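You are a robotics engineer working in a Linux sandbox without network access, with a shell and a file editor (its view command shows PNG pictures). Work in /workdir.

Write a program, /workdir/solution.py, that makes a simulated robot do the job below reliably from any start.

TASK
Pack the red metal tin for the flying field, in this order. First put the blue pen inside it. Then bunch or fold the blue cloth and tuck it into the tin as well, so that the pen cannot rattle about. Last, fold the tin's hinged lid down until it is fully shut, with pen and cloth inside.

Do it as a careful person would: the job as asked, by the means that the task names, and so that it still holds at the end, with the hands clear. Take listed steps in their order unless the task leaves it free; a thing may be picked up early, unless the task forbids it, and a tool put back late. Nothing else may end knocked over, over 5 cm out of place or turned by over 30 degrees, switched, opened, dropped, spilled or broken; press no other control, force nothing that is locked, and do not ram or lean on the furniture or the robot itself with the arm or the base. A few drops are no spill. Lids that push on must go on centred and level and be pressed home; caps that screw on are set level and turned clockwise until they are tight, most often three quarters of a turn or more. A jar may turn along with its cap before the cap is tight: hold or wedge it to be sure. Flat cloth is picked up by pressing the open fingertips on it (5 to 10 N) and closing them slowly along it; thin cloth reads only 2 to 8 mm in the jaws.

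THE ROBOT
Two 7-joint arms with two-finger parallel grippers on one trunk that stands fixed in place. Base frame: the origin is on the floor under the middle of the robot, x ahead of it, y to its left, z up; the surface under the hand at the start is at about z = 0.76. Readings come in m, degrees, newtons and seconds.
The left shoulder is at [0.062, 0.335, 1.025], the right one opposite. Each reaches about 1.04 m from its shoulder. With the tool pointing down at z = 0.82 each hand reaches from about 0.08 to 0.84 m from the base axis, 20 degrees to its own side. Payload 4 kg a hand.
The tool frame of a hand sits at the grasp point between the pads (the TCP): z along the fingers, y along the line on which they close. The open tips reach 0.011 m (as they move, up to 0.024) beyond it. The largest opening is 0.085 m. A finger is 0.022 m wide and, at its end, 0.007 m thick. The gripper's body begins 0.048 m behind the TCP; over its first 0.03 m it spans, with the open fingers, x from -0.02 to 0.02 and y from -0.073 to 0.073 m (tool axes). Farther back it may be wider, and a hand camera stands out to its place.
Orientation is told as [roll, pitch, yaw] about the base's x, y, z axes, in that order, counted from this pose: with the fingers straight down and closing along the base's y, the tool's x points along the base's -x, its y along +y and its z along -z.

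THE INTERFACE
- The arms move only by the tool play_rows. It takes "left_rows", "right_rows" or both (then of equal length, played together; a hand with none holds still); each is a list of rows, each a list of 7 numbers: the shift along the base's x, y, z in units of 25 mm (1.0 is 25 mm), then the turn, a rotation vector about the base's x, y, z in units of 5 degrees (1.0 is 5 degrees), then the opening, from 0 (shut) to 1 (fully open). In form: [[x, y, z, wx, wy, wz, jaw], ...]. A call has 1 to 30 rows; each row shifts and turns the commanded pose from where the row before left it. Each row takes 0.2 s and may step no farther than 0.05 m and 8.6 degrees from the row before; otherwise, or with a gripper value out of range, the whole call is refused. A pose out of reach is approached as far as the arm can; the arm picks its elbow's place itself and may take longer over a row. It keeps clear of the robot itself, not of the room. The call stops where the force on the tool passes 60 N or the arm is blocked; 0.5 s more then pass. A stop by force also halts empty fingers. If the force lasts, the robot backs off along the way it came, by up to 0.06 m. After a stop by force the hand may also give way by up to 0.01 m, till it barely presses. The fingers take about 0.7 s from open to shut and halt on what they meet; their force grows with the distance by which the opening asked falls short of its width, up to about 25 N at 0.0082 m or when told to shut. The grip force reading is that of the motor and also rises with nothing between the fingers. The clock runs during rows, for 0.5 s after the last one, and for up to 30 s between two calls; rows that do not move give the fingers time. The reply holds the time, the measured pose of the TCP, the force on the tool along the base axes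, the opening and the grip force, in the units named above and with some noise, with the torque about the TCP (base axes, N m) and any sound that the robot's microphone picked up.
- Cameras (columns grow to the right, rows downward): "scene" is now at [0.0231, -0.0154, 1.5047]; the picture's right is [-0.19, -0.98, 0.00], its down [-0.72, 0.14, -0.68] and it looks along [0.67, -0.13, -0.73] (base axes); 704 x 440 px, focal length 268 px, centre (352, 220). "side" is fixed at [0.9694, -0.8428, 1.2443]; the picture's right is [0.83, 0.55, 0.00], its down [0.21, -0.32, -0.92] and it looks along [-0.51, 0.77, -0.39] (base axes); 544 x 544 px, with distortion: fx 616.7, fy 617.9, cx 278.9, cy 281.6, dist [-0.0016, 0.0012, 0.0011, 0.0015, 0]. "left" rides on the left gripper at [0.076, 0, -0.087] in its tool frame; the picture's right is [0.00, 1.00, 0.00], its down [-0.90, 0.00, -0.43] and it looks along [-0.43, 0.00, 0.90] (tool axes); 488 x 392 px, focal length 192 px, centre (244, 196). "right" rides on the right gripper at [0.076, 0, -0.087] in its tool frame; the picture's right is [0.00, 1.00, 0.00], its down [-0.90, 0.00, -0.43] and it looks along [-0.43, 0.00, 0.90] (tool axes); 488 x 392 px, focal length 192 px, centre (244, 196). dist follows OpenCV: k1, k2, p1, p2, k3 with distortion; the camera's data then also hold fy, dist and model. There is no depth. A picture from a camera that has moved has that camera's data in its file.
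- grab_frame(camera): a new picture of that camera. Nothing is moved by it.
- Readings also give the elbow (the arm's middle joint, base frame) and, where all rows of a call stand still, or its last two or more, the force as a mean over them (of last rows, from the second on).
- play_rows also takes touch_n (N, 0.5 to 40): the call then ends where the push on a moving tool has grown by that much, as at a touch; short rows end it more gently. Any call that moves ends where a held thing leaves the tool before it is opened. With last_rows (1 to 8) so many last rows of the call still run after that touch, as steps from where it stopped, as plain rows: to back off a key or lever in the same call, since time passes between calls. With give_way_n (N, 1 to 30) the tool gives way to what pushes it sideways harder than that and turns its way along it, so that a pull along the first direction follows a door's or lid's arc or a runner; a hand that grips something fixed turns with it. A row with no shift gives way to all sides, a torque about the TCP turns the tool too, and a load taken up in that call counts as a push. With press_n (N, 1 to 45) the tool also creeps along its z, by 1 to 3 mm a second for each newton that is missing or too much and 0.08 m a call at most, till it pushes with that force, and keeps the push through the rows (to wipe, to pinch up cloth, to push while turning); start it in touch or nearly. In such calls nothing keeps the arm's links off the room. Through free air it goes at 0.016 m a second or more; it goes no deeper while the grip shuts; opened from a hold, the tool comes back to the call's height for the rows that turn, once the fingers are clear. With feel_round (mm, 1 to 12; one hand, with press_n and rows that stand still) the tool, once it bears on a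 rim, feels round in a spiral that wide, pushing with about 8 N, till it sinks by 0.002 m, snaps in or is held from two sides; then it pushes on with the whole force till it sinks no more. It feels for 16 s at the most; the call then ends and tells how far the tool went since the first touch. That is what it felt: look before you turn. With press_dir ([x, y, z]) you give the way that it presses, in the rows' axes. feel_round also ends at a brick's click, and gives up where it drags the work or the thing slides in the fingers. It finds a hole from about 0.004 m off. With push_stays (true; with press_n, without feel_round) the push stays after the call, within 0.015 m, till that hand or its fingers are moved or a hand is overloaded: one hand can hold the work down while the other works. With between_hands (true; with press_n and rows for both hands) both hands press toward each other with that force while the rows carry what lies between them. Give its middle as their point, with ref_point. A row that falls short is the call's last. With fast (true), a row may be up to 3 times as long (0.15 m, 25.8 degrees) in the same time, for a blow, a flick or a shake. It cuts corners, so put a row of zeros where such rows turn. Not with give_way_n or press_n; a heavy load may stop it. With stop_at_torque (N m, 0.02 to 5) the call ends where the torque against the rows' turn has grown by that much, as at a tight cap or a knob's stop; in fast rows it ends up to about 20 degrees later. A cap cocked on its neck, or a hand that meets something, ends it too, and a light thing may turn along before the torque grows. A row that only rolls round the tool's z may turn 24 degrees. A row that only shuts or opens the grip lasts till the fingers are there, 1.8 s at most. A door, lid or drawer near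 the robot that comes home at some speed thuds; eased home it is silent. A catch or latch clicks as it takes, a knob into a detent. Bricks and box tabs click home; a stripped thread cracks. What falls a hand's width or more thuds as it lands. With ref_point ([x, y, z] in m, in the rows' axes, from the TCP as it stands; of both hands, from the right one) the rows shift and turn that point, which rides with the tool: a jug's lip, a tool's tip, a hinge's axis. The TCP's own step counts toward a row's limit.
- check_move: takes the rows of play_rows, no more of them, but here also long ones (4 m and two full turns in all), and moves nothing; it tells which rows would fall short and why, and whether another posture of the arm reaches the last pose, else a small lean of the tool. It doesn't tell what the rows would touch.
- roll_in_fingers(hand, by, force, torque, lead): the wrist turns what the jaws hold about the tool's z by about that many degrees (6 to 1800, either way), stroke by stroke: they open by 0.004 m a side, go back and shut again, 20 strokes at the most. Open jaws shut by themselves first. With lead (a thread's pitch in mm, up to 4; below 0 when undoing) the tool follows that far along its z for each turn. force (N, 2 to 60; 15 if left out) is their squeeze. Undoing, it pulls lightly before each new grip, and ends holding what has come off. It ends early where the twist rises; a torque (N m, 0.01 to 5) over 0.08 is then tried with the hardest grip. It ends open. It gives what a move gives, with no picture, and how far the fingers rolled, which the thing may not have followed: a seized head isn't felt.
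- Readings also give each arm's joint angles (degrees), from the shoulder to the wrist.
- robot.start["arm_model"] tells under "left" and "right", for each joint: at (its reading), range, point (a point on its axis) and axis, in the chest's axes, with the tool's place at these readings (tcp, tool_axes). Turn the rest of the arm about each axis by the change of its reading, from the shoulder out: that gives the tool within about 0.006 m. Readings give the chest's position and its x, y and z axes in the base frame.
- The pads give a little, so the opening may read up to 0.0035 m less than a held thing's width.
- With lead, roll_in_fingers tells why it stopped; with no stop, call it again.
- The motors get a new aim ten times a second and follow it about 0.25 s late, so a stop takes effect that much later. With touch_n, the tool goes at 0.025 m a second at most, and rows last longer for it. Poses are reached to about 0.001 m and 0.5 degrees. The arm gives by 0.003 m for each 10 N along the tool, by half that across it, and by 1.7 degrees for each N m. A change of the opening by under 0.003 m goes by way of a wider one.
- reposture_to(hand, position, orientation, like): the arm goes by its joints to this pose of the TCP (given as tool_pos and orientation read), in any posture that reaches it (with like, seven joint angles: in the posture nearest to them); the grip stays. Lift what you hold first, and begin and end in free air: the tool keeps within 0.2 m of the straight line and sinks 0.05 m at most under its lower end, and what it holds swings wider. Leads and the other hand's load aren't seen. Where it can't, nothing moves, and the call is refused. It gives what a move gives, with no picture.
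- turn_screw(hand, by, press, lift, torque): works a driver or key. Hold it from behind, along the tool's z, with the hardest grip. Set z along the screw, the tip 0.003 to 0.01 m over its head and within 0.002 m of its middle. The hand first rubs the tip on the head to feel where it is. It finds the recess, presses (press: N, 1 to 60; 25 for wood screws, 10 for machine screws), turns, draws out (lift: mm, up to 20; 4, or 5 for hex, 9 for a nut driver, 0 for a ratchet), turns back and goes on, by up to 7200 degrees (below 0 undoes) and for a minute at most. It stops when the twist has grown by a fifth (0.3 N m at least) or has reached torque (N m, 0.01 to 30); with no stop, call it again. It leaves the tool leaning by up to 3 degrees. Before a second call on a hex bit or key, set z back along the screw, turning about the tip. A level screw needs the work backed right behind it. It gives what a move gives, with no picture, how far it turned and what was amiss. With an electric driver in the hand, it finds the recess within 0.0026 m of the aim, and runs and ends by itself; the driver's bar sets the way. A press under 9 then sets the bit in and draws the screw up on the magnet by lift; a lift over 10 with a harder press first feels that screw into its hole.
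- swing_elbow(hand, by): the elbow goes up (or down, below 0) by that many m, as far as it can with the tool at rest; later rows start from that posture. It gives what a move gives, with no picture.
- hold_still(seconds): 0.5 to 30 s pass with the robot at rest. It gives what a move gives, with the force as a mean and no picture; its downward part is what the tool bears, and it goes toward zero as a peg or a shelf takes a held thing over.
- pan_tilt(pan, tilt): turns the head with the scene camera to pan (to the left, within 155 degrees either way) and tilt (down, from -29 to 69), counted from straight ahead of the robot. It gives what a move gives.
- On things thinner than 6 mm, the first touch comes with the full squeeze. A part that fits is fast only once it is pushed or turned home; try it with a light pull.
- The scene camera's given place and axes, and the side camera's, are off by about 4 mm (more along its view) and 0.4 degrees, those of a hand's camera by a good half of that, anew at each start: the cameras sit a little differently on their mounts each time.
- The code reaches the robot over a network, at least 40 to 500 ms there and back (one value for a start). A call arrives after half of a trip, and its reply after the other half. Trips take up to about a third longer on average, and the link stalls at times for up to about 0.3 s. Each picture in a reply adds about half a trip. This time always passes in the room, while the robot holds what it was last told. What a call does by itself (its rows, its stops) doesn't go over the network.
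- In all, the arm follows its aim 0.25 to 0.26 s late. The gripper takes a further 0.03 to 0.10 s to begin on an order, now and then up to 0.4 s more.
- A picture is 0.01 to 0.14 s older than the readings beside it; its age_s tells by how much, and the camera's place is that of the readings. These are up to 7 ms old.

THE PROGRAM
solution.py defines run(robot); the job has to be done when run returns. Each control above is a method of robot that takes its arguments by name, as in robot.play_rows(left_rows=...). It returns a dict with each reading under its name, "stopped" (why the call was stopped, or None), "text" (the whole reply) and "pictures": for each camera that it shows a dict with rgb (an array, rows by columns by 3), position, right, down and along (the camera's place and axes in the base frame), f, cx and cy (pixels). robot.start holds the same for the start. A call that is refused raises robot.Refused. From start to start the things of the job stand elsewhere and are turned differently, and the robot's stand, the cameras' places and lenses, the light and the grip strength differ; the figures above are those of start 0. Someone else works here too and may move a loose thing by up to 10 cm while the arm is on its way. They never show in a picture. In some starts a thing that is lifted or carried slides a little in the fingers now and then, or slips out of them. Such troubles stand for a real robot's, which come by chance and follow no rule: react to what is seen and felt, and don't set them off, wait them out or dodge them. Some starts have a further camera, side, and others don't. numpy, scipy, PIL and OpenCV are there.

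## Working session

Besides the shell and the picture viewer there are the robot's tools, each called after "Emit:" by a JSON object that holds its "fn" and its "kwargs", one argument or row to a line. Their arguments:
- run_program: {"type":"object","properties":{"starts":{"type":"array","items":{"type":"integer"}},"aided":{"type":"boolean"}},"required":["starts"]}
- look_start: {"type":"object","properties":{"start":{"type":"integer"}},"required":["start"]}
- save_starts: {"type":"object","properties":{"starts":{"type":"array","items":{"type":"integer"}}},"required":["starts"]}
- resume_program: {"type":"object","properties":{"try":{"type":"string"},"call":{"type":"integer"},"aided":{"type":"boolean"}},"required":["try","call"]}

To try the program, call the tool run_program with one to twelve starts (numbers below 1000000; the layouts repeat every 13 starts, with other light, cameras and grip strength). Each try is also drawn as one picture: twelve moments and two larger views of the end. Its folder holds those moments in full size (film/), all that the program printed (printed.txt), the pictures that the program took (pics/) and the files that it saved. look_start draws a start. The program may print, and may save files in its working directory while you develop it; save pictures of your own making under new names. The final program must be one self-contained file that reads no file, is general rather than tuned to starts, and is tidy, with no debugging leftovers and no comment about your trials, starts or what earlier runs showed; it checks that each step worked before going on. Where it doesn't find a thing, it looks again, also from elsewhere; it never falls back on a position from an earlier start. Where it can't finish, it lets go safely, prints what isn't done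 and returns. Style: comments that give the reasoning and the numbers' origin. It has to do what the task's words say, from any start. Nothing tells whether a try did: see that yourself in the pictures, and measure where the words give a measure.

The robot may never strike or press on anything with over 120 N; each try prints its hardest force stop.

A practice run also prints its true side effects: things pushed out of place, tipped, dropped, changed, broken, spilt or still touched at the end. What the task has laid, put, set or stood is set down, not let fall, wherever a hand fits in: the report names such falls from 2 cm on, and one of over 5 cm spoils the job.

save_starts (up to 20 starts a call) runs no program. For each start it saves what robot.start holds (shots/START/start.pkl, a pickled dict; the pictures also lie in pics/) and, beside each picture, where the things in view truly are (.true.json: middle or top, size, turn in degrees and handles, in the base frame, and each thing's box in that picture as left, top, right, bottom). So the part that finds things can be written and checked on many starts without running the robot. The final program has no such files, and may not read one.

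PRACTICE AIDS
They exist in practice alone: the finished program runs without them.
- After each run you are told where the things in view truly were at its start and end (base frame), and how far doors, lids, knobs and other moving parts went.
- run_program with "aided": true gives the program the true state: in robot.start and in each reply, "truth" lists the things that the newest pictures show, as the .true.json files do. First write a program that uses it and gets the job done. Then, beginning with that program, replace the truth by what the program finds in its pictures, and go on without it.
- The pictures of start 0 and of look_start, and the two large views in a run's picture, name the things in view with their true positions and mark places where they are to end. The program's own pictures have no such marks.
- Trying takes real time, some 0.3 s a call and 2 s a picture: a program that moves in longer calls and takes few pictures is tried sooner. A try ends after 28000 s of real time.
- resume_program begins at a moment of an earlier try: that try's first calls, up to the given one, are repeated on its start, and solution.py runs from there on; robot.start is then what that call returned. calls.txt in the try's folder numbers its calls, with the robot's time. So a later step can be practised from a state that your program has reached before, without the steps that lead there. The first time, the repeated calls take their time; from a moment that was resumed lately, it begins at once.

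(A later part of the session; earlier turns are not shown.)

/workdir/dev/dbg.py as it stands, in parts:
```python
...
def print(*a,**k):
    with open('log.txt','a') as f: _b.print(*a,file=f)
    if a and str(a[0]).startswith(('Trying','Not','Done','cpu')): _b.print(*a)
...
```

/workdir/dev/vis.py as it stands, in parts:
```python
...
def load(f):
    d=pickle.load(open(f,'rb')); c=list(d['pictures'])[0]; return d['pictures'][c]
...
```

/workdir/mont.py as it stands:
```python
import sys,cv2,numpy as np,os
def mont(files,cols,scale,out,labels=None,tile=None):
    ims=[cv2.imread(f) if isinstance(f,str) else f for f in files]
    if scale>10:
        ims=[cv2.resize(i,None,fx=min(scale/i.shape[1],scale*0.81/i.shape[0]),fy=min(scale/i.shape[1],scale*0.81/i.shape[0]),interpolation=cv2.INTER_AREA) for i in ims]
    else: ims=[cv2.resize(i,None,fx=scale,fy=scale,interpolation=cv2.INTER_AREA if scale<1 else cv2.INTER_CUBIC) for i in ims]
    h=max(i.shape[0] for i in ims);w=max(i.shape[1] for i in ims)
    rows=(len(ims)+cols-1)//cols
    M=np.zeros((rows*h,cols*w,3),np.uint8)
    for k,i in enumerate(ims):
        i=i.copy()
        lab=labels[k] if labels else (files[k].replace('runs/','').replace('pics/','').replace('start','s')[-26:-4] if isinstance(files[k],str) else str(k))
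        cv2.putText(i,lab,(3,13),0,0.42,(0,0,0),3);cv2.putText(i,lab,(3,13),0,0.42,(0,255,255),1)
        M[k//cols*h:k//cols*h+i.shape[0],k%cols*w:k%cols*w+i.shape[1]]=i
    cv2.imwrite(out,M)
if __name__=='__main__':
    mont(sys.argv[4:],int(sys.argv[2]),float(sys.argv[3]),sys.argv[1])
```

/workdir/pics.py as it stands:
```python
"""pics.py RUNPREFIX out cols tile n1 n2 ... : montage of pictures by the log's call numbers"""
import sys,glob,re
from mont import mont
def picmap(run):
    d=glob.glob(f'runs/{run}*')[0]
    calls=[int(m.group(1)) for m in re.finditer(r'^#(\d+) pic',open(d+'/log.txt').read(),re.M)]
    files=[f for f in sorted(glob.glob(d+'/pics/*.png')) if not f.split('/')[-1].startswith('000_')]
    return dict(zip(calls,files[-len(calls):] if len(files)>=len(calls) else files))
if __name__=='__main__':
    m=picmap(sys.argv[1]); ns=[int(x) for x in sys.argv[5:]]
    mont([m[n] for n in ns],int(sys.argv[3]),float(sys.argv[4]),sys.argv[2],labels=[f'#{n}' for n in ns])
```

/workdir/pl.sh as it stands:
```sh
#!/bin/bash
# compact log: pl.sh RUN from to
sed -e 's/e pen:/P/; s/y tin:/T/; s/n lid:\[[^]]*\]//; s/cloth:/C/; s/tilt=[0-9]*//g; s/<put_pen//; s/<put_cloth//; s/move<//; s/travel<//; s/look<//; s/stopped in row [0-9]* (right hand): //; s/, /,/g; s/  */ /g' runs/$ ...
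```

Emit:
{"fn": "run_program", "kwargs": {
  "starts": [2,3,10,11],
  "aided": true
}}

```text
start 2: the program ran to its end; ended at 146 s after 65 calls; force stops 0; side effects: none; picture: runs/009_start2/film.png
truly, at the start (base frame, m): blue pen middle [0.809, -0.251, 0.765], turned -163.0 degrees; battery tin middle [0.452, 0.035, 0.793], turned 163.0 degrees; lint-free cloth middle [0.402, -0.327, 0.761]; battery tin lid middle [0.434, -0.024, 0.878], turned to 102.0 degrees (shut 0.0, open 102.0); bench scale tare button middle [0.566, 0.216, 0.779], slid to -0.0 (shut 0.0, open 0.002); servo tester mains cord middle [0.644, 0.149, 0.77]; servo tester mains plug middle [0.685, 0.11, 0.785], turned -90.0 degrees; cell checker middle [0.675, -0.025, 0.77], turned -78.0 degrees; bench scale middle [0.645, 0.265, 0.769], turned -90.0 degrees; third propeller nut middle [0.578, -0.455, 0.869], turned -90.0 degrees; usb supply plug middle [0.63, -0.14, 0.783], turned -90.0 degrees; third motor middle [0.578, -0.455, 0.834], turned to 0.0 degrees (shut 0.0, open 360.0); servo tester switch middle [0.775, 0.165, 0.791], turned to -22.0 degrees (shut -22.0, open 22.0); servo tester knob middle [0.78, 0.122, 0.786], turned to 90.0 degrees (shut 0.0, open 180.0); servo tester middle [0.78, 0.122, 0.771], turned -90.0 degrees
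truly, at the end (base frame, m): blue pen middle [0.446, 0.02, 0.768], turned 162.0 degrees; battery tin middle [0.452, 0.041, 0.793], turned 162.0 degrees; lint-free cloth middle [0.448, 0.037, 0.781]; battery tin lid middle [0.454, 0.046, 0.828], turned to -0.0 degrees (shut 0.0, open 102.0); bench scale tare button middle [0.566, 0.216, 0.779], slid to -0.0 (shut 0.0, open 0.002); servo tester mains cord middle [0.644, 0.149, 0.77]; usb supply plug middle [0.63, -0.14, 0.783], turned -90.0 degrees
truly, parts that move: battery tin lid turns from 0 (shut) to 102 (open) degrees: 102 at the start, -0 to 102 on the way, -0 at the end; bench scale tare button slides from 0 (shut) to 2 (open) mm: -0 at the start, -0 to -0 on the way, -0 at the end; third motor turns from 0 (shut) to 360 (open) degrees: 0 at the start, 0 to 0 on the way, 0 at the end; servo tester switch turns from -22 (shut) to 22 (open) degrees: -22 at the start, -22 to -22 on the way, -22 at the end; servo tester knob turns from 0 (shut) to 180 (open) degrees: 90 at the start, 90 to 90 on the way, 90 at the end; notebook cover turns from 0 (shut) to 180 (open) degrees: -0 at the start, -0 to -0 on the way, -0 at the end; top drawer unit drawer slides from 0 (shut) to 455 (open) mm: 0 at the start, 0 to 0 on the way, 0 at the end
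cpu 3.3231070619999996

start 3: the program ran to its end; ended at 158 s after 66 calls; force stops 0; side effects: none; picture: runs/009_start3/film.png
truly, at the start (base frame, m): blue pen middle [0.808, -0.351, 0.765], turned -163.0 degrees; battery tin middle [0.373, 0.035, 0.793], turned -150.0 degrees; lint-free cloth middle [0.402, -0.427, 0.761]; battery tin lid middle [0.404, -0.019, 0.878], turned to 102.0 degrees (shut 0.0, open 102.0); usb supply plug middle [0.63, -0.24, 0.783], turned -90.0 degrees; third propeller nut middle [0.578, -0.555, 0.869], turned -90.0 degrees; third motor middle [0.578, -0.555, 0.834], turned to 0.0 degrees (shut 0.0, open 360.0); bench scale tare button middle [0.566, 0.116, 0.779], slid to -0.0 (shut 0.0, open 0.002); cell checker middle [0.675, -0.125, 0.77], turned -78.0 degrees; servo tester mains cord middle [0.644, 0.049, 0.77]; servo tester mains plug middle [0.685, 0.01, 0.785], turned -90.0 degrees; yellow note pad middle [0.741, -0.396, 0.763], turned 73.0 degrees; bench scale middle [0.645, 0.165, 0.769], turned -90.0 degrees
truly, at the end (base frame, m): blue pen middle [0.383, 0.021, 0.768], turned -152.0 degrees; battery tin middle [0.374, 0.034, 0.793], turned -150.0 degrees; lint-free cloth middle [0.377, 0.032, 0.776]; battery tin lid middle [0.372, 0.038, 0.828], turned to -0.0 degrees (shut 0.0, open 102.0); bench scale tare button middle [0.566, 0.116, 0.779], slid to -0.0 (shut 0.0, open 0.002); usb supply plug middle [0.63, -0.24, 0.783], turned -90.0 degrees
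truly, parts that move: battery tin lid turns from 0 (shut) to 102 (open) degrees: 102 at the start, -0 to 102 on the way, -0 at the end; third motor turns from 0 (shut) to 360 (open) degrees: 0 at the start, 0 to 0 on the way, 0 at the end; bench scale tare button slides from 0 (shut) to 2 (open) mm: -0 at the start, -0 to -0 on the way, -0 at the end; notebook cover turns from 0 (shut) to 180 (open) degrees: -0 at the start, -0 to -0 on the way, -0 at the end; second motor turns from 0 (shut) to 360 (open) degrees: 0 at the start, 0 to 0 on the way, 0 at the end; servo tester switch turns from -22 (shut) to 22 (open) degrees: -22 at the start, -22 to -22 on the way, -22 at the end; servo tester knob turns from 0 (shut) to 180 (open) degrees: 90 at the start, 90 to 90 on the way, 90 at the end; top drawer unit drawer slides from 0 (shut) to 455 (open) mm: 0 at the start, 0 to 0 on the way, 0 at the end
cpu 2.9502284149999998

start 10: the program ran to its end; ended at 159 s after 66 calls; force stops 0; side effects: none; picture: runs/009_start10/film.png
truly, at the start (base frame, m): blue pen middle [0.808, -0.251, 0.765], turned -163.0 degrees; battery tin middle [0.464, 0.083, 0.793], turned -144.0 degrees; lint-free cloth middle [0.402, -0.327, 0.761]; battery tin lid middle [0.5, 0.033, 0.878], turned to 102.0 degrees (shut 0.0, open 102.0); bench scale tare button middle [0.566, 0.216, 0.779], slid to -0.0 (shut 0.0, open 0.002); servo tester mains cord middle [0.644, 0.149, 0.77]; bench scale middle [0.645, 0.265, 0.769], turned -90.0 degrees; servo tester mains plug middle [0.685, 0.11, 0.785], turned -90.0 degrees; third propeller nut middle [0.578, -0.455, 0.869], turned -90.0 degrees; usb supply plug middle [0.63, -0.14, 0.783], turned -90.0 degrees
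truly, at the end (base frame, m): blue pen middle [0.475, 0.068, 0.768], turned -146.0 degrees; battery tin middle [0.464, 0.082, 0.793], turned -144.0 degrees; lint-free cloth middle [0.468, 0.079, 0.78]; battery tin lid middle [0.461, 0.086, 0.828], turned to -0.0 degrees (shut 0.0, open 102.0); usb supply plug middle [0.63, -0.14, 0.783], turned -90.0 degrees; cell checker middle [0.675, -0.025, 0.77], turned -78.0 degrees; bench scale tare button middle [0.566, 0.216, 0.779], slid to -0.0 (shut 0.0, open 0.002); servo tester mains cord middle [0.644, 0.149, 0.77]; servo tester mains plug middle [0.685, 0.11, 0.785], turned -90.0 degrees
truly, parts that move: battery tin lid turns from 0 (shut) to 102 (open) degrees: 102 at the start, -0 to 102 on the way, -0 at the end; bench scale tare button slides from 0 (shut) to 2 (open) mm: -0 at the start, -0 to -0 on the way, -0 at the end; third motor turns from 0 (shut) to 360 (open) degrees: 0 at the start, 0 to 0 on the way, 0 at the end; servo tester switch turns from -22 (shut) to 22 (open) degrees: -22 at the start, -22 to -22 on the way, -22 at the end; servo tester knob turns from 0 (shut) to 180 (open) degrees: 90 at the start, 90 to 90 on the way, 90 at the end; notebook cover turns from 0 (shut) to 180 (open) degrees: -0 at the start, -0 to -0 on the way, -0 at the end; second motor turns from 0 (shut) to 360 (open) degrees: 0 at the start, 0 to 0 on the way, 0 at the end; top drawer unit drawer slides from 0 (shut) to 455 (open) mm: 0 at the start, 0 to 0 on the way, 0 at the end
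cpu 3.1169825689999997

start 11: the program ran to its end; ended at 154 s after 61 calls; force stops 0; side effects: none; picture: runs/009_start11/film.png
truly, at the start (base frame, m): blue pen middle [0.808, -0.351, 0.765], turned -163.0 degrees; battery tin middle [0.419, 0.091, 0.793], turned -35.0 degrees; lint-free cloth middle [0.402, -0.427, 0.761]; battery tin lid middle [0.454, 0.142, 0.878], turned to 102.0 degrees (shut 0.0, open 102.0); third propeller nut middle [0.578, -0.555, 0.869], turned -90.0 degrees; servo tester mains cord middle [0.644, 0.049, 0.77]; bench scale middle [0.645, 0.165, 0.769], turned -90.0 degrees; servo tester mains plug middle [0.685, 0.01, 0.785], turned -90.0 degrees; third motor middle [0.578, -0.555, 0.834], turned to 0.0 degrees (shut 0.0, open 360.0)
truly, at the end (base frame, m): blue pen middle [0.421, 0.075, 0.768], turned 147.0 degrees; battery tin middle [0.419, 0.091, 0.793], turned -35.0 degrees; lint-free cloth middle [0.422, 0.092, 0.779]; battery tin lid middle [0.416, 0.087, 0.828], turned to -0.0 degrees (shut 0.0, open 102.0); servo tester mains plug middle [0.685, 0.01, 0.785], turned -90.0 degrees; bench scale tare button middle [0.566, 0.116, 0.779], slid to -0.0 (shut 0.0, open 0.002); servo tester mains cord middle [0.644, 0.049, 0.77]; cell checker middle [0.675, -0.125, 0.77], turned -78.0 degrees; usb supply plug middle [0.63, -0.24, 0.783], turned -90.0 degrees; bench scale middle [0.645, 0.165, 0.769], turned -90.0 degrees; servo tester knob middle [0.78, 0.022, 0.786], turned to 90.0 degrees (shut 0.0, open 180.0); servo tester middle [0.78, 0.022, 0.771], turned -90.0 degrees; fireproof charging mat middle [0.775, -0.105, 0.762], turned -90.0 degrees; balance board middle [0.855, -0.1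, 0.768], turned -90.0 degrees; balance board lead middle [0.863, -0.018, 0.764]; notebook cover middle [0.821, -0.237, 0.773], turned to -0.0 degrees (shut 0.0, open 180.0)
truly, parts that move: battery tin lid turns from 0 (shut) to 102 (open) degrees: 102 at the start, -0 to 102 on the way, -0 at the end; third motor turns from 0 (shut) to 360 (open) degrees: 0 at the start, 0 to 0 on the way, 0 at the end; servo tester knob turns from 0 (shut) to 180 (open) degrees: 90 at the start, 90 to 90 on the way, 90 at the end; notebook cover turns from 0 (shut) to 180 (open) degrees: -0 at the start, -0 to -0 on the way, -0 at the end; top drawer unit drawer slides from 0 (shut) to 455 (open) mm: 0 at the start, 0 to 0 on the way, 0 at the end; bench scale tare button slides from 0 (shut) to 2 (open) mm: -0 at the start, -0 to -0 on the way, -0 at the end
Trying again: stopped in row 1 (right hand): the held thing left the tool; the commanded pose is now the measured one.
cpu 3.079035546
```

```bash
cd /workdir && ls runs/009_start11; for s in 2 3 10; do echo "== $s"; ./pl.sh 009_start$s | grep -E "=> (find_tin|tin_stayed|see_held|cloth_share|lid_angle)|thud|TOUCH" | sed -e 's/\[[-0-9,]*\] *TOUCH/TOUCH/' | cut -c1-150; done; echo == 11; ./pl.sh 009_start11 | sed -n 20,60p
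```

```text
calls.txt
film
film.png
log.txt
pics
printed.txt
solution.py
== 2
 => find_tin Tin(0.4513,0.0335,162.7,100.6)[-0.0033 -0. 0.004 -0.0459 0.0264 0.0191]
#18 t45.2 feel<pick_pen<persist r [0.7844,-0.2584,0.7846] [0,4,-162] F [-1.5,0.1,0.0] g 0.0262 0 TOUCH 
 => tin_stayed Tin(0.4514,0.0325,163.7,100.3) match 0.93 True
 => see_held_pen Pen(mid [0.02 0.0004 0.0224],-179.9,1.00)
#28 t64.7 feel<enter_tin<lower_pen<persist r [0.4294,0.0292,0.8021] [12,-4,163] F [-0.5,1.4,-0.4] g 0.0103 37 TOUCH 
 => tin_stayed Tin(0.4510,0.0316,163.6,99.8) match 0.94 True
#38 t81.9 feel<pick_cloth<persist r [0.4038,-0.3262,0.7722] [0,0,-91] F [-0.6,-0.4,0.4] g 0.0852 0 TOUCH 
 => tin_stayed Tin(0.4518,0.0324,163.4,100.7) match 0.94 True
 => tin_stayed Tin(0.4509,0.0313,163.8,100.0) match 0.92 True
 => cloth_share [0.4549 0]
#56 t128.7 swing_lid<shut_lid<persist r [0.4663,0.091,0.861] [24,0,164] F [-0.4,0.3,0.6] g 0.0302 0 [52,67,6,31,5,104,-65] thud
#60 t135.8 feel<press_lid<shut_lid<persist r [0.4549,0.0518,0.8534] [0,0,164] F [-0.5,-0.6,0.6] g 0.0 28 TOUCH 
 => lid_angle [-0.0925 [0.9709 0.9266]]
== 3
 => find_tin Tin(0.3738,0.0335,209.5,100.4)[ 0.0004 -0.0004 0.0054 0.0657 -0.1301 -0.0541]
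#18 t45.3 feel<pick_pen<persist r [0.7846,-0.3574,0.7845] [0,4,-163] F [0.0,0.0,0.2] g 0.0263 0 TOUCH 
 => tin_stayed Tin(0.3739,0.0329,210.4,99.9) match 0.92 True
 => see_held_pen Pen(mid [0.0186 0.0003 0.0223],179.7,1.00)
 => tin_stayed Tin(0.3740,0.0333,210.3,99.8) match 0.94 True
#38 t82.7 feel<pick_cloth<persist r [0.4025,-0.4241,0.7721] [0,0,89] F [-0.6,-0.4,1.7] g 0.085 1 TOUCH 
 => tin_stayed Tin(0.3737,0.0341,210.2,100.5) match 0.95 True
#47 t116.4 feel<enter_tin<lower_cloth<persist r [0.3774,0.0252,0.7979] [12,0,-150] F [-0.3,0.3,0.2] g 0.0027 31 TOUCH 
 => tin_stayed Tin(0.3736,0.0339,210.5,100.0) match 0.92 True
 => cloth_share [0.5050 0]
#57 t139.7 swing_lid<shut_lid<persist r [0.3401,0.0902,0.8422] [36,0,-150] F [-0.8,0.0,0.2] g 0.0309 0 [62,57,-21,68,40,89,-60] thud
#61 t147.9 feel<press_lid<shut_lid<persist r [0.3623,0.0512,0.8535] [0,0,-150] F [0.1,-0.2,1.6] g 0.0001 21 TOUCH 
 => lid_angle [-0.4816 [0.9687 0.9727]]
== 10
 => find_tin Tin(0.4654,0.0813,215.8,100.4)[ 0.0008 -0.0003 0.0009 0.0902 -0.0766 -0.0375]
#18 t46.8 feel<pick_pen<persist r [0.7822,-0.259,0.7845] [0,4,-163] F [-0.2,-0.9,0.9] g 0.0258 0 TOUCH 
 => tin_stayed Tin(0.4659,0.0805,216.3,99.5) match 0.92 True
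 => see_held_pen Pen(mid [0.0217 0.0007 0.0225],-180.0,1.00)
#28 t66.2 feel<enter_tin<lower_pen<persist r [0.4537,0.0598,0.8054] [12,-4,-145] F [-0.9,-0.8,0.1] g 0.0107 25 TOUCH 
 => tin_stayed Tin(0.4658,0.0806,216.6,100.1) match 0.95 True
#38 t83.6 feel<pick_cloth<persist r [0.4045,-0.3248,0.7723] [0,0,-92] F [-0.7,0.1,1.8] g 0.0855 0 TOUCH 
 => tin_stayed Tin(0.4652,0.0818,216.4,100.8) match 0.94 True
 => tin_stayed Tin(0.4649,0.0819,216.5,100.6) match 0.94 True
 => cloth_share [0.4612 0]
#57 t140.8 swing_lid<shut_lid<persist r [0.4267,0.1345,0.8385] [35,0,-144] F [0.6,-2.2,3.3] g 0.0313 2 [67,63,0,51,30,86,-38] thud
#61 t148.8 feel<press_lid<shut_lid<persist r [0.4526,0.0979,0.8535] [0,0,-143] F [-0.3,-0.4,1.0] g 0.0 16 TOUCH 
 => lid_angle [0.1923 [0.9771 0.9731]]
== 11
#14 pic right pick_pen<persist P[0.808,-0.351,0.765] yaw=-163.0 T[0.419,0.091,0.793] yaw=-35.0 now=102.0 C[0.402,-0.427,0.761] top_z=0.763
 => pens [Pen(mid [ 0.8066 -0.3517 0.765 ],-162.9,0.98)]
#15 t45.2 pick_pen<persist r [0.7812,-0.3601,0.8271] [0,4,-163] F [-1.0,-1.0,0.2] g 0.0258 0 [-8,70,-23,30,21,79,14] 
#16 pic right pick_pen<persist P[0.808,-0.351,0.765] yaw=-163.0 T[0.419,0.091,0.793] yaw=-35.0 now=102.0 C[0.402,-0.427,0.761] top_z=0.763
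 => pens [Pen(mid [ 0.806 -0.3522 0.765 ],-162.9,0.98)]
#17 t46.9 pick_pen<persist r [0.7825,-0.3601,0.8025] [0,4,-163] F [-0.2,-0.5,-0.5] g 0.0258 0 [-8,71,-23,31,21,76,14] 
#18 t49.4 feel<pick_pen<persist r [0.7834,-0.3594,0.7846] [0,4,-163] F [-0.4,0.1,1.0] g 0.0263 0 [-8,72,-22,32,21,74,14] TOUCH 
#19 t50.5 pick_pen<persist r [0.7834,-0.3593,0.7861] [0,4,-163] F [0.0,-0.4,-0.3] g 0.0259 0 [-8,72,-22,32,21,74,14] 
#20 t51.9 set_opening<pick_pen<persist r [0.7834,-0.3594,0.7862] [0,4,-163] F [0.1,0.4,-0.5] g 0.0104 28 [-8,72,-22,32,21,74,14] 
#21 t53.6 pick_pen<persist r [0.7813,-0.3604,0.8165] [0,4,-163] F [-0.3,-1.0,-0.2] g 0.0104 28 [-8,70,-22,31,20,77,14] 
#22 t56.1 withdraw<hover_over_tin<lower_pen r [0.7602,-0.3612,0.9286] [0,4,-163] F [-0.2,0.2,0.0] g 0.0104 28 [-8,62,-22,28,18,88,15] 
#23 t61.5 hover_over_tin<lower_pen r [0.3947,0.0737,0.9864] [-12,-4,146] F [0.4,1.0,-0.2] g 0.0076 2 [33,26,-21,88,5,56,-88] 
#24 pic right hover_over_tin<lower_pen<persist P[0.42,0.075,0.768] yaw=147.0 T[0.419,0.091,0.793] yaw=-35.0 now=102.0 C[0.402,-0.427,0.761] top_z=0.763
 => tin_stayed Tin(0.4197,0.0938,324.0,100.0) match 0.94 True
 => see_held_pen Pen(mid [ 0.0221 -0.0002 0.0227],-180.0,1.00)
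#25 t62.8 enter_tin<lower_pen<persist r [0.3949,0.0734,0.9863] [-12,-4,146] F [-0.9,0.1,-0.1] g 0.0001 21 [33,26,-21,88,5,56,-88] the held thing left the tool; the commanded pose is now the measured one 
Trying again: the held thing left the tool; the commanded pose is now the measured one.
#26 t63.9 hover_over_tin<pen_is_in r [0.4021,0.07,0.9868] [-12,0,144] F [0.5,-1.0,-0.1] g 0.0001 22 [36,25,-18,88,9,56,-93] 
#27 pic right hover_over_tin<pen_is_in<persist P[0.42,0.075,0.768] yaw=147.0 T[0.419,0.091,0.793] yaw=-35.0 now=102.0 C[0.402,-0.427,0.761] top_z=0.763
 => tin_stayed Tin(0.4199,0.0935,324.1,100.0) match 0.93 True
 => pens [Pen(mid [0.4185 0.0757 0.7675],146.5,0.97)]
 => pen_is_in True
#28 t68.9 look_down<find_cloth r [0.3539,-0.4126,1.0497] [0,0,165] F [0.3,-0.9,-0.1] g 0.0001 21 [-10,0,6,105,0,74,1] 
#29 pic right look_down<find_cloth<persist P[0.42,0.075,0.768] yaw=147.0 T[0.419,0.091,0.793] yaw=-35.0 now=102.0 C[0.402,-0.427,0.761] top_z=0.763
 => cloth_in Cloth([ 0.403 -0.426 0.76 ],89,L0.191,A0.0262,True)
#30 t73.7 pick_cloth<persist r [0.4035,-0.4266,0.8598] [0,0,89] F [0.3,0.5,-0.5] g 0.0851 0 [-10,22,7,119,-4,39,-70] 
#31 pic right pick_cloth<persist P[0.42,0.075,0.768] yaw=147.0 T[0.419,0.091,0.793] yaw=-35.0 now=102.0 C[0.402,-0.427,0.761] top_z=0.763
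 => cloth_in Cloth([ 0.403 -0.425 0.76 ],89,L0.192,A0.0264,False)
#32 t75.9 pick_cloth<persist r [0.4035,-0.4252,0.7903] [0,0,89] F [0.3,-0.3,0.8] g 0.0851 0 [-12,32,6,123,-7,26,-68] 
#33 t78.4 feel<pick_cloth<persist r [0.4027,-0.4261,0.7722] [0,0,89] F [0.1,0.3,1.1] g 0.0851 0 [-12,34,5,124,-8,22,-67] TOUCH 
#34 t88.7 gather<pick_cloth<persist r [0.4047,-0.4261,0.7853] [0,0,89] F [-0.5,0.5,7.5] g 0.0039 3 [-11,32,6,123,-8,25,-68] 
#35 t90.8 pick_cloth<persist r [0.4035,-0.4261,0.8329] [0,0,89] F [0.0,0.2,0.3] g 0.0029 28 [-10,26,8,121,-6,34,-69] 
#36 t93.0 withdraw<hover_over_tin<lower_cloth r [0.4038,-0.4259,0.9279] [0,0,89] F [-0.5,0.2,0.0] g 0.0029 27 [-8,15,10,113,-3,52,-72] 
#37 t98.1 hover_over_tin<lower_cloth r [0.4012,0.0679,0.9825] [-12,0,144] F [0.1,-0.8,-0.4] g 0.0029 28 [36,26,-19,89,9,55,-92] 
#38 pic right hover_over_tin<lower_cloth<persist P[0.42,0.075,0.768] yaw=147.0 T[0.419,0.091,0.793] yaw=-35.0 now=102.0 C[0.401,0.065,0.943] top_z=0.976
 => tin_stayed Tin(0.4201,0.0942,323.8,99.6) match 0.93 True
#39 t100.6 enter_tin<lower_cloth<persist r [0.4104,0.0822,0.9049] [-12,0,144] F [-0.1,0.3,-0.4] g 0.0029 28 [38,32,-17,93,12,44,-94] 
#40 pic right enter_tin<lower_cloth<persist P[0.42,0.075,0.768] yaw=147.0 T[0.419,0.091,0.793] yaw=-35.0 now=102.0 C[0.409,0.08,0.865] top_z=0.898
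#41 t105.1 feel<enter_tin<lower_cloth<persist r [0.4219,0.0962,0.8284] [-12,0,144] F [0.0,0.8,0.3] g 0.0029 28 [40,41,-14,94,13,35,-96] 
#42 t108.0 feel<enter_tin<lower_cloth<persist r [0.4261,0.1016,0.8026] [-12,0,144] F [0.3,1.1,-0.2] g 0.0029 28 [40,44,-13,94,15,32,-97] TOUCH 
#43 t109.3 set_opening<lower_cloth<persist r [0.426,0.1011,0.8025] [-12,0,144] F [-0.4,-1.1,0.1] g 0.0181 0 [41,44,-13,94,15,32,-97] 
```

```bash
cd /workdir && cat > key.py <<'E'
"""key.py out cols tile pattern run1 run2 ...: montage of the pictures whose log line matches the pattern"""
import sys,glob,re
from mont import mont
from pics import picmap
files=[];labs=[]
for run in sys.argv[5:]:
    for d in sorted(glob.glob(f'runs/{run}')):
        r=d[5:]; m=picmap(r+'/')
        for l in open(d+'/log.txt'):
            k=re.match(r'#(\d+) pic',l)
            if k and re.search(sys.argv[4],l): files.append(m[int(k.group(1))]); labs.append(r.replace('start','s')+' #'+k.group(1))
mont(files,int(sys.argv[2]),float(sys.argv[3]),sys.argv[1],labels=labs)
E
sed -i "s#glob.glob(f'runs/{run}\*')\[0\]#(glob.glob(f'runs/{run}') or glob.glob(f'runs/{run}*'))[0]#" pics.py
python3 key.py v/a.png 4 380 'enter_tin<lower_cloth|hover_over_tin<put_cloth|lid_angle' 009_start2 009_start3 009_start10 009_start11; for s in 2 10; do ./pl.sh 009_start$s | grep -E "lid" | cut -c1-170; done
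```

```text
#52 t114.8 swing_lid<shut_lid<persist r [0.4279,-0.0393,1.0149] [-4,0,164] F [0.6,0.0,-0.7] g 0.0355 0 [37,21,1,86,-3,69,-52] 
#53 pic right swing_lid<shut_lid<persist P[0.446,0.014,0.768] yaw=163.0 T[0.452,0.034,0.793] yaw=163.0 now=102.0 C[0.448,0.03,0.781] top_z=0.828
#54 t118.5 feel<swing_lid<shut_lid<persist r [0.4295,-0.0361,0.9434] [-4,0,164] F [0.0,-0.8,0.3] g 0.0355 0 [37,25,0,94,-3,58,-51] 
#55 t124.7 swing_lid<shut_lid<persist r [0.4643,0.0857,0.8817] [25,0,164] F [0.1,1.6,0.6] g 0.0227 0 [52,66,6,30,5,106,-64] 
#56 t128.7 swing_lid<shut_lid<persist r [0.4663,0.091,0.861] [24,0,164] F [-0.4,0.3,0.6] g 0.0302 0 [52,67,6,31,5,104,-65] thud
#57 t129.8 set_opening<swing_lid<shut_lid<persist r [0.4663,0.091,0.8609] [24,0,164] F [0.2,-0.5,-0.8] g 0.0498 0 [52,67,6,31,5,104,-65] 
#58 t131.6 swing_lid<shut_lid<persist r [0.4519,0.087,0.9158] [24,0,164] F [0.4,0.4,-0.6] g 0.0498 0 [53,62,6,31,5,108,-65] 
#59 t133.8 press_lid<shut_lid<persist r [0.4552,0.0521,0.8687] [0,0,164] F [0.1,0.6,-0.4] g 0.0 30 [44,42,1,79,-1,59,-59] 
#60 t135.8 feel<press_lid<shut_lid<persist r [0.4549,0.0518,0.8534] [0,0,164] F [-0.5,-0.6,0.6] g 0.0 28 [44,43,1,80,-1,57,-59] TOUCH 
#61 t137.6 withdraw<look_down<lid_angle r [0.4534,0.0509,0.9297] [0,0,164] F [0.1,-1.2,-0.4] g 0.0 30 [44,38,1,75,-1,68,-59] 
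#62 t142.3 look_down<lid_angle r [0.5926,-0.0581,0.984] [0,0,-106] F [-0.1,0.3,0.0] g 0.0 30 [20,44,-16,54,11,84,41] 
#63 pic right look_down<lid_angle<shut_lid<persist P[0.446,0.018,0.768] yaw=162.0 T[0.452,0.039,0.793] yaw=162.0 now=-0.0 C[0.448,0.035,0.781] top_z=0.826
#64 t146.0 look_down<lid_angle r [0.2844,0.0314,0.985] [0,0,-106] F [-0.2,-0.1,0.4] g 0.0 30 [42,21,-22,94,8,67,8] 
#65 pic right look_down<lid_angle<shut_lid<persist P[0.446,0.02,0.768] yaw=162.0 T[0.452,0.041,0.793] yaw=162.0 now=-0.0 C[0.448,0.037,0.781] top_z=0.826
 => lid_angle [-0.0925 [0.9709 0.9266]]
#52 t125.1 swing_lid<shut_lid<persist r [0.5103,0.0203,1.0145] [-4,0,-144] F [0.3,-0.7,0.1] g 0.0353 0 [28,39,-16,58,6,84,-5] 
#53 pic right swing_lid<shut_lid<persist P[0.475,0.069,0.768] yaw=-146.0 T[0.464,0.083,0.793] yaw=-144.0 now=101.9 C[0.468,0.079,0.78] top_z=0.806
#54 t128.8 feel<swing_lid<shut_lid<persist r [0.5066,0.0245,0.9426] [-4,0,-144] F [0.9,-0.1,0.3] g 0.0353 0 [28,41,-15,67,6,72,-5] 
#55 t135.4 swing_lid<shut_lid<persist r [0.4273,0.1327,0.8644] [29,0,-143] F [-1.1,0.0,0.5] g 0.0258 0 [63,57,-3,54,28,84,-35] 
#56 t136.3 swing_lid<shut_lid<persist r [0.4264,0.1338,0.8594] [30,0,-144] F [-0.3,0.5,0.2] g 0.0258 1 [64,58,-2,54,28,85,-36] 
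#57 t140.8 swing_lid<shut_lid<persist r [0.4267,0.1345,0.8385] [35,0,-144] F [0.6,-2.2,3.3] g 0.0313 2 [67,63,0,51,30,86,-38] thud
#58 t142.0 set_opening<swing_lid<shut_lid<persist r [0.426,0.1356,0.8366] [35,0,-144] F [0.1,-0.2,-0.2] g 0.0504 0 [66,63,0,51,30,87,-37] 
#59 t143.9 swing_lid<shut_lid<persist r [0.4043,0.1619,0.8861] [35,0,-144] F [0.5,0.7,0.0] g 0.0504 0 [69,63,0,41,29,96,-35] 
#60 t146.5 press_lid<shut_lid<persist r [0.4529,0.0988,0.8681] [0,0,-143] F [-0.3,0.3,0.1] g 0.0 20 [40,47,-14,71,11,64,-18] 
#61 t148.8 feel<press_lid<shut_lid<persist r [0.4526,0.0979,0.8535] [0,0,-143] F [-0.3,-0.4,1.0] g 0.0 16 [40,48,-14,72,12,62,-18] TOUCH 
#62 t150.5 withdraw<look_down<lid_angle r [0.4531,0.0978,0.9291] [0,0,-143] F [-1.3,-0.3,0.2] g 0.0 20 [40,43,-15,66,10,72,-17] 
#63 t155.5 look_down<lid_angle r [0.5633,0.0918,0.9837] [0,0,-54] F [0.6,0.3,-0.7] g 0.0 20 [34,57,-27,30,23,96,79] 
#64 pic right look_down<lid_angle<shut_lid<persist P[0.475,0.068,0.768] yaw=-146.0 T[0.464,0.082,0.793] yaw=-144.0 now=-0.0 C[0.468,0.079,0.78] top_z=0.806
#65 t158.8 look_down<lid_angle r [0.3645,-0.0501,0.9848] [0,0,-54] F [0.1,-0.2,-0.3] g 0.0 20 [16,22,-36,96,14,67,70] 
#66 pic right look_down<lid_angle<shut_lid<persist P[0.475,0.068,0.768] yaw=-146.0 T[0.464,0.082,0.793] yaw=-144.0 now=-0.0 C[0.468,0.079,0.78] top_z=0.806
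 => lid_angle [0.1923 [0.9771 0.9731]]
```

View /workdir/v/a.png

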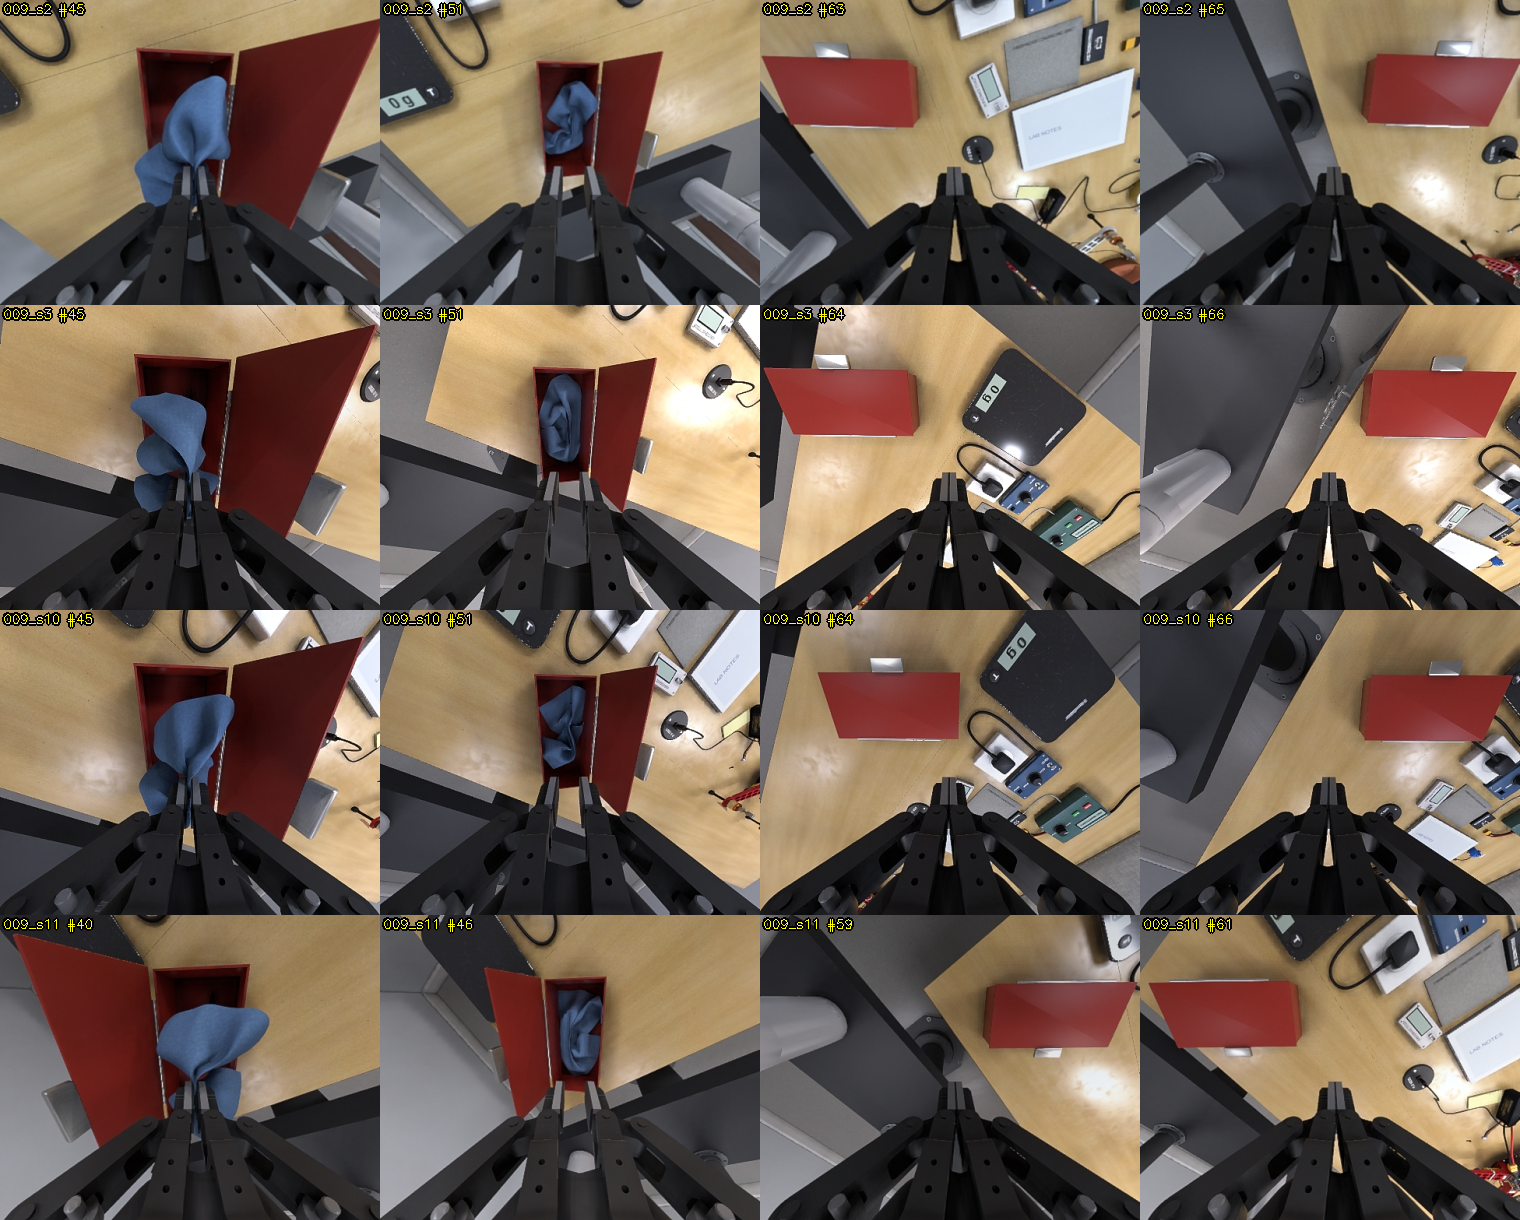

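```bash
cd /workdir && sed -n '40,47p' runs/009_start3/calls.txt | cut -c1-150; ./pl.sh 009_start3 | grep -E "^#4[0-7]" | cut -c1-120; sed -n '50,53p' runs/009_start2/calls.txt | cut -c1-120; python3 - <<'E'
import json,glob
for f in sorted(glob.glob('/workdir/shots/3/pics/*.true.json'))[:4]:
    for t in json.load(open(f))['things']:
        if 'cloth' in t['name']: print(t)
E
```

```text
40 100.0 s play_rows
41 102.0 s play_rows
42 107.6 s play_rows
43 107.6 s grab_frame
44 109.4 s play_rows
45 109.5 s grab_frame
46 113.3 s play_rows
47 116.4 s play_rows
#40 t100.0 pick_cloth<persist r [0.4025,-0.4238,0.8317] [0,0,89] F [-0.5,-0.1,0.5] g 0.0027 31 [-14,26,2,121,-1,33,-74] 
#41 t102.0 withdraw<hover_over_tin<lower_cloth r [0.4038,-0.4239,0.9263] [0,0,89] F [-0.2,-0.9,0.1] g 0.0027 31 [-13,15,
#42 t107.6 hover_over_tin<lower_cloth r [0.3579,0.0585,0.9839] [12,0,-150] F [-0.3,0.0,0.4] g 0.0027 31 [40,35,-33,76,28
#43 pic right hover_over_tin<lower_cloth<persist P[0.382,0.022,0.768] yaw=-152.0 T[0.373,0.035,0.793] yaw=-150.0 now=102
#44 t109.4 enter_tin<lower_cloth<persist r [0.3658,0.0451,0.9054] [12,0,-150] F [-0.4,0.0,0.4] g 0.0027 31 [39,39,-32,85
#45 pic right enter_tin<lower_cloth<persist P[0.382,0.022,0.768] yaw=-152.0 T[0.373,0.035,0.793] yaw=-150.0 now=102.0 C[
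#46 t113.3 feel<enter_tin<lower_cloth<persist r [0.3741,0.0307,0.8268] [12,0,-150] F [-0.2,-0.1,-0.5] g 0.0027 31 [38,45
#47 t116.4 feel<enter_tin<lower_cloth<persist r [0.3774,0.0252,0.7979] [12,0,-150] F [-0.3,0.3,0.2] g 0.0027 31 [38,47,-
50 112.5 s play_rows
51 112.6 s grab_frame
52 114.8 s play_rows
53 114.9 s grab_frame
{'name': 'lint-free cloth', 'centre': [0.402, -0.427, 0.761], 'corners': [[0.472, -0.521, 0.761], [0.472, -0.335, 0.761], [0.329, -0.336, 0.761], [0.329, -0.522, 0.761]], 'top_z': 0.763, 'box': [0, 78, 96, 148]}
{'name': 'lint-free cloth', 'centre': [0.402, -0.427, 0.761], 'corners': [[0.472, -0.521, 0.761], [0.472, -0.335, 0.761], [0.329, -0.336, 0.761], [0.329, -0.522, 0.761]], 'top_z': 0.763, 'box': [113, 69, 226, 155]}
{'name': 'lint-free cloth', 'centre': [0.402, -0.427, 0.761], 'corners': [[0.472, -0.521, 0.761], [0.472, -0.335, 0.761], [0.329, -0.336, 0.761], [0.329, -0.522, 0.761]], 'top_z': 0.763, 'box': [437, 183, 514, 230]}
{'name': 'lint-free cloth', 'centre': [0.402, -0.427, 0.761], 'corners': [[0.472, -0.521, 0.761], [0.472, -0.335, 0.761], [0.329, -0.336, 0.761], [0.329, -0.522, 0.761]], 'top_z': 0.763, 'box': [204, 294, 274, 327]}
```

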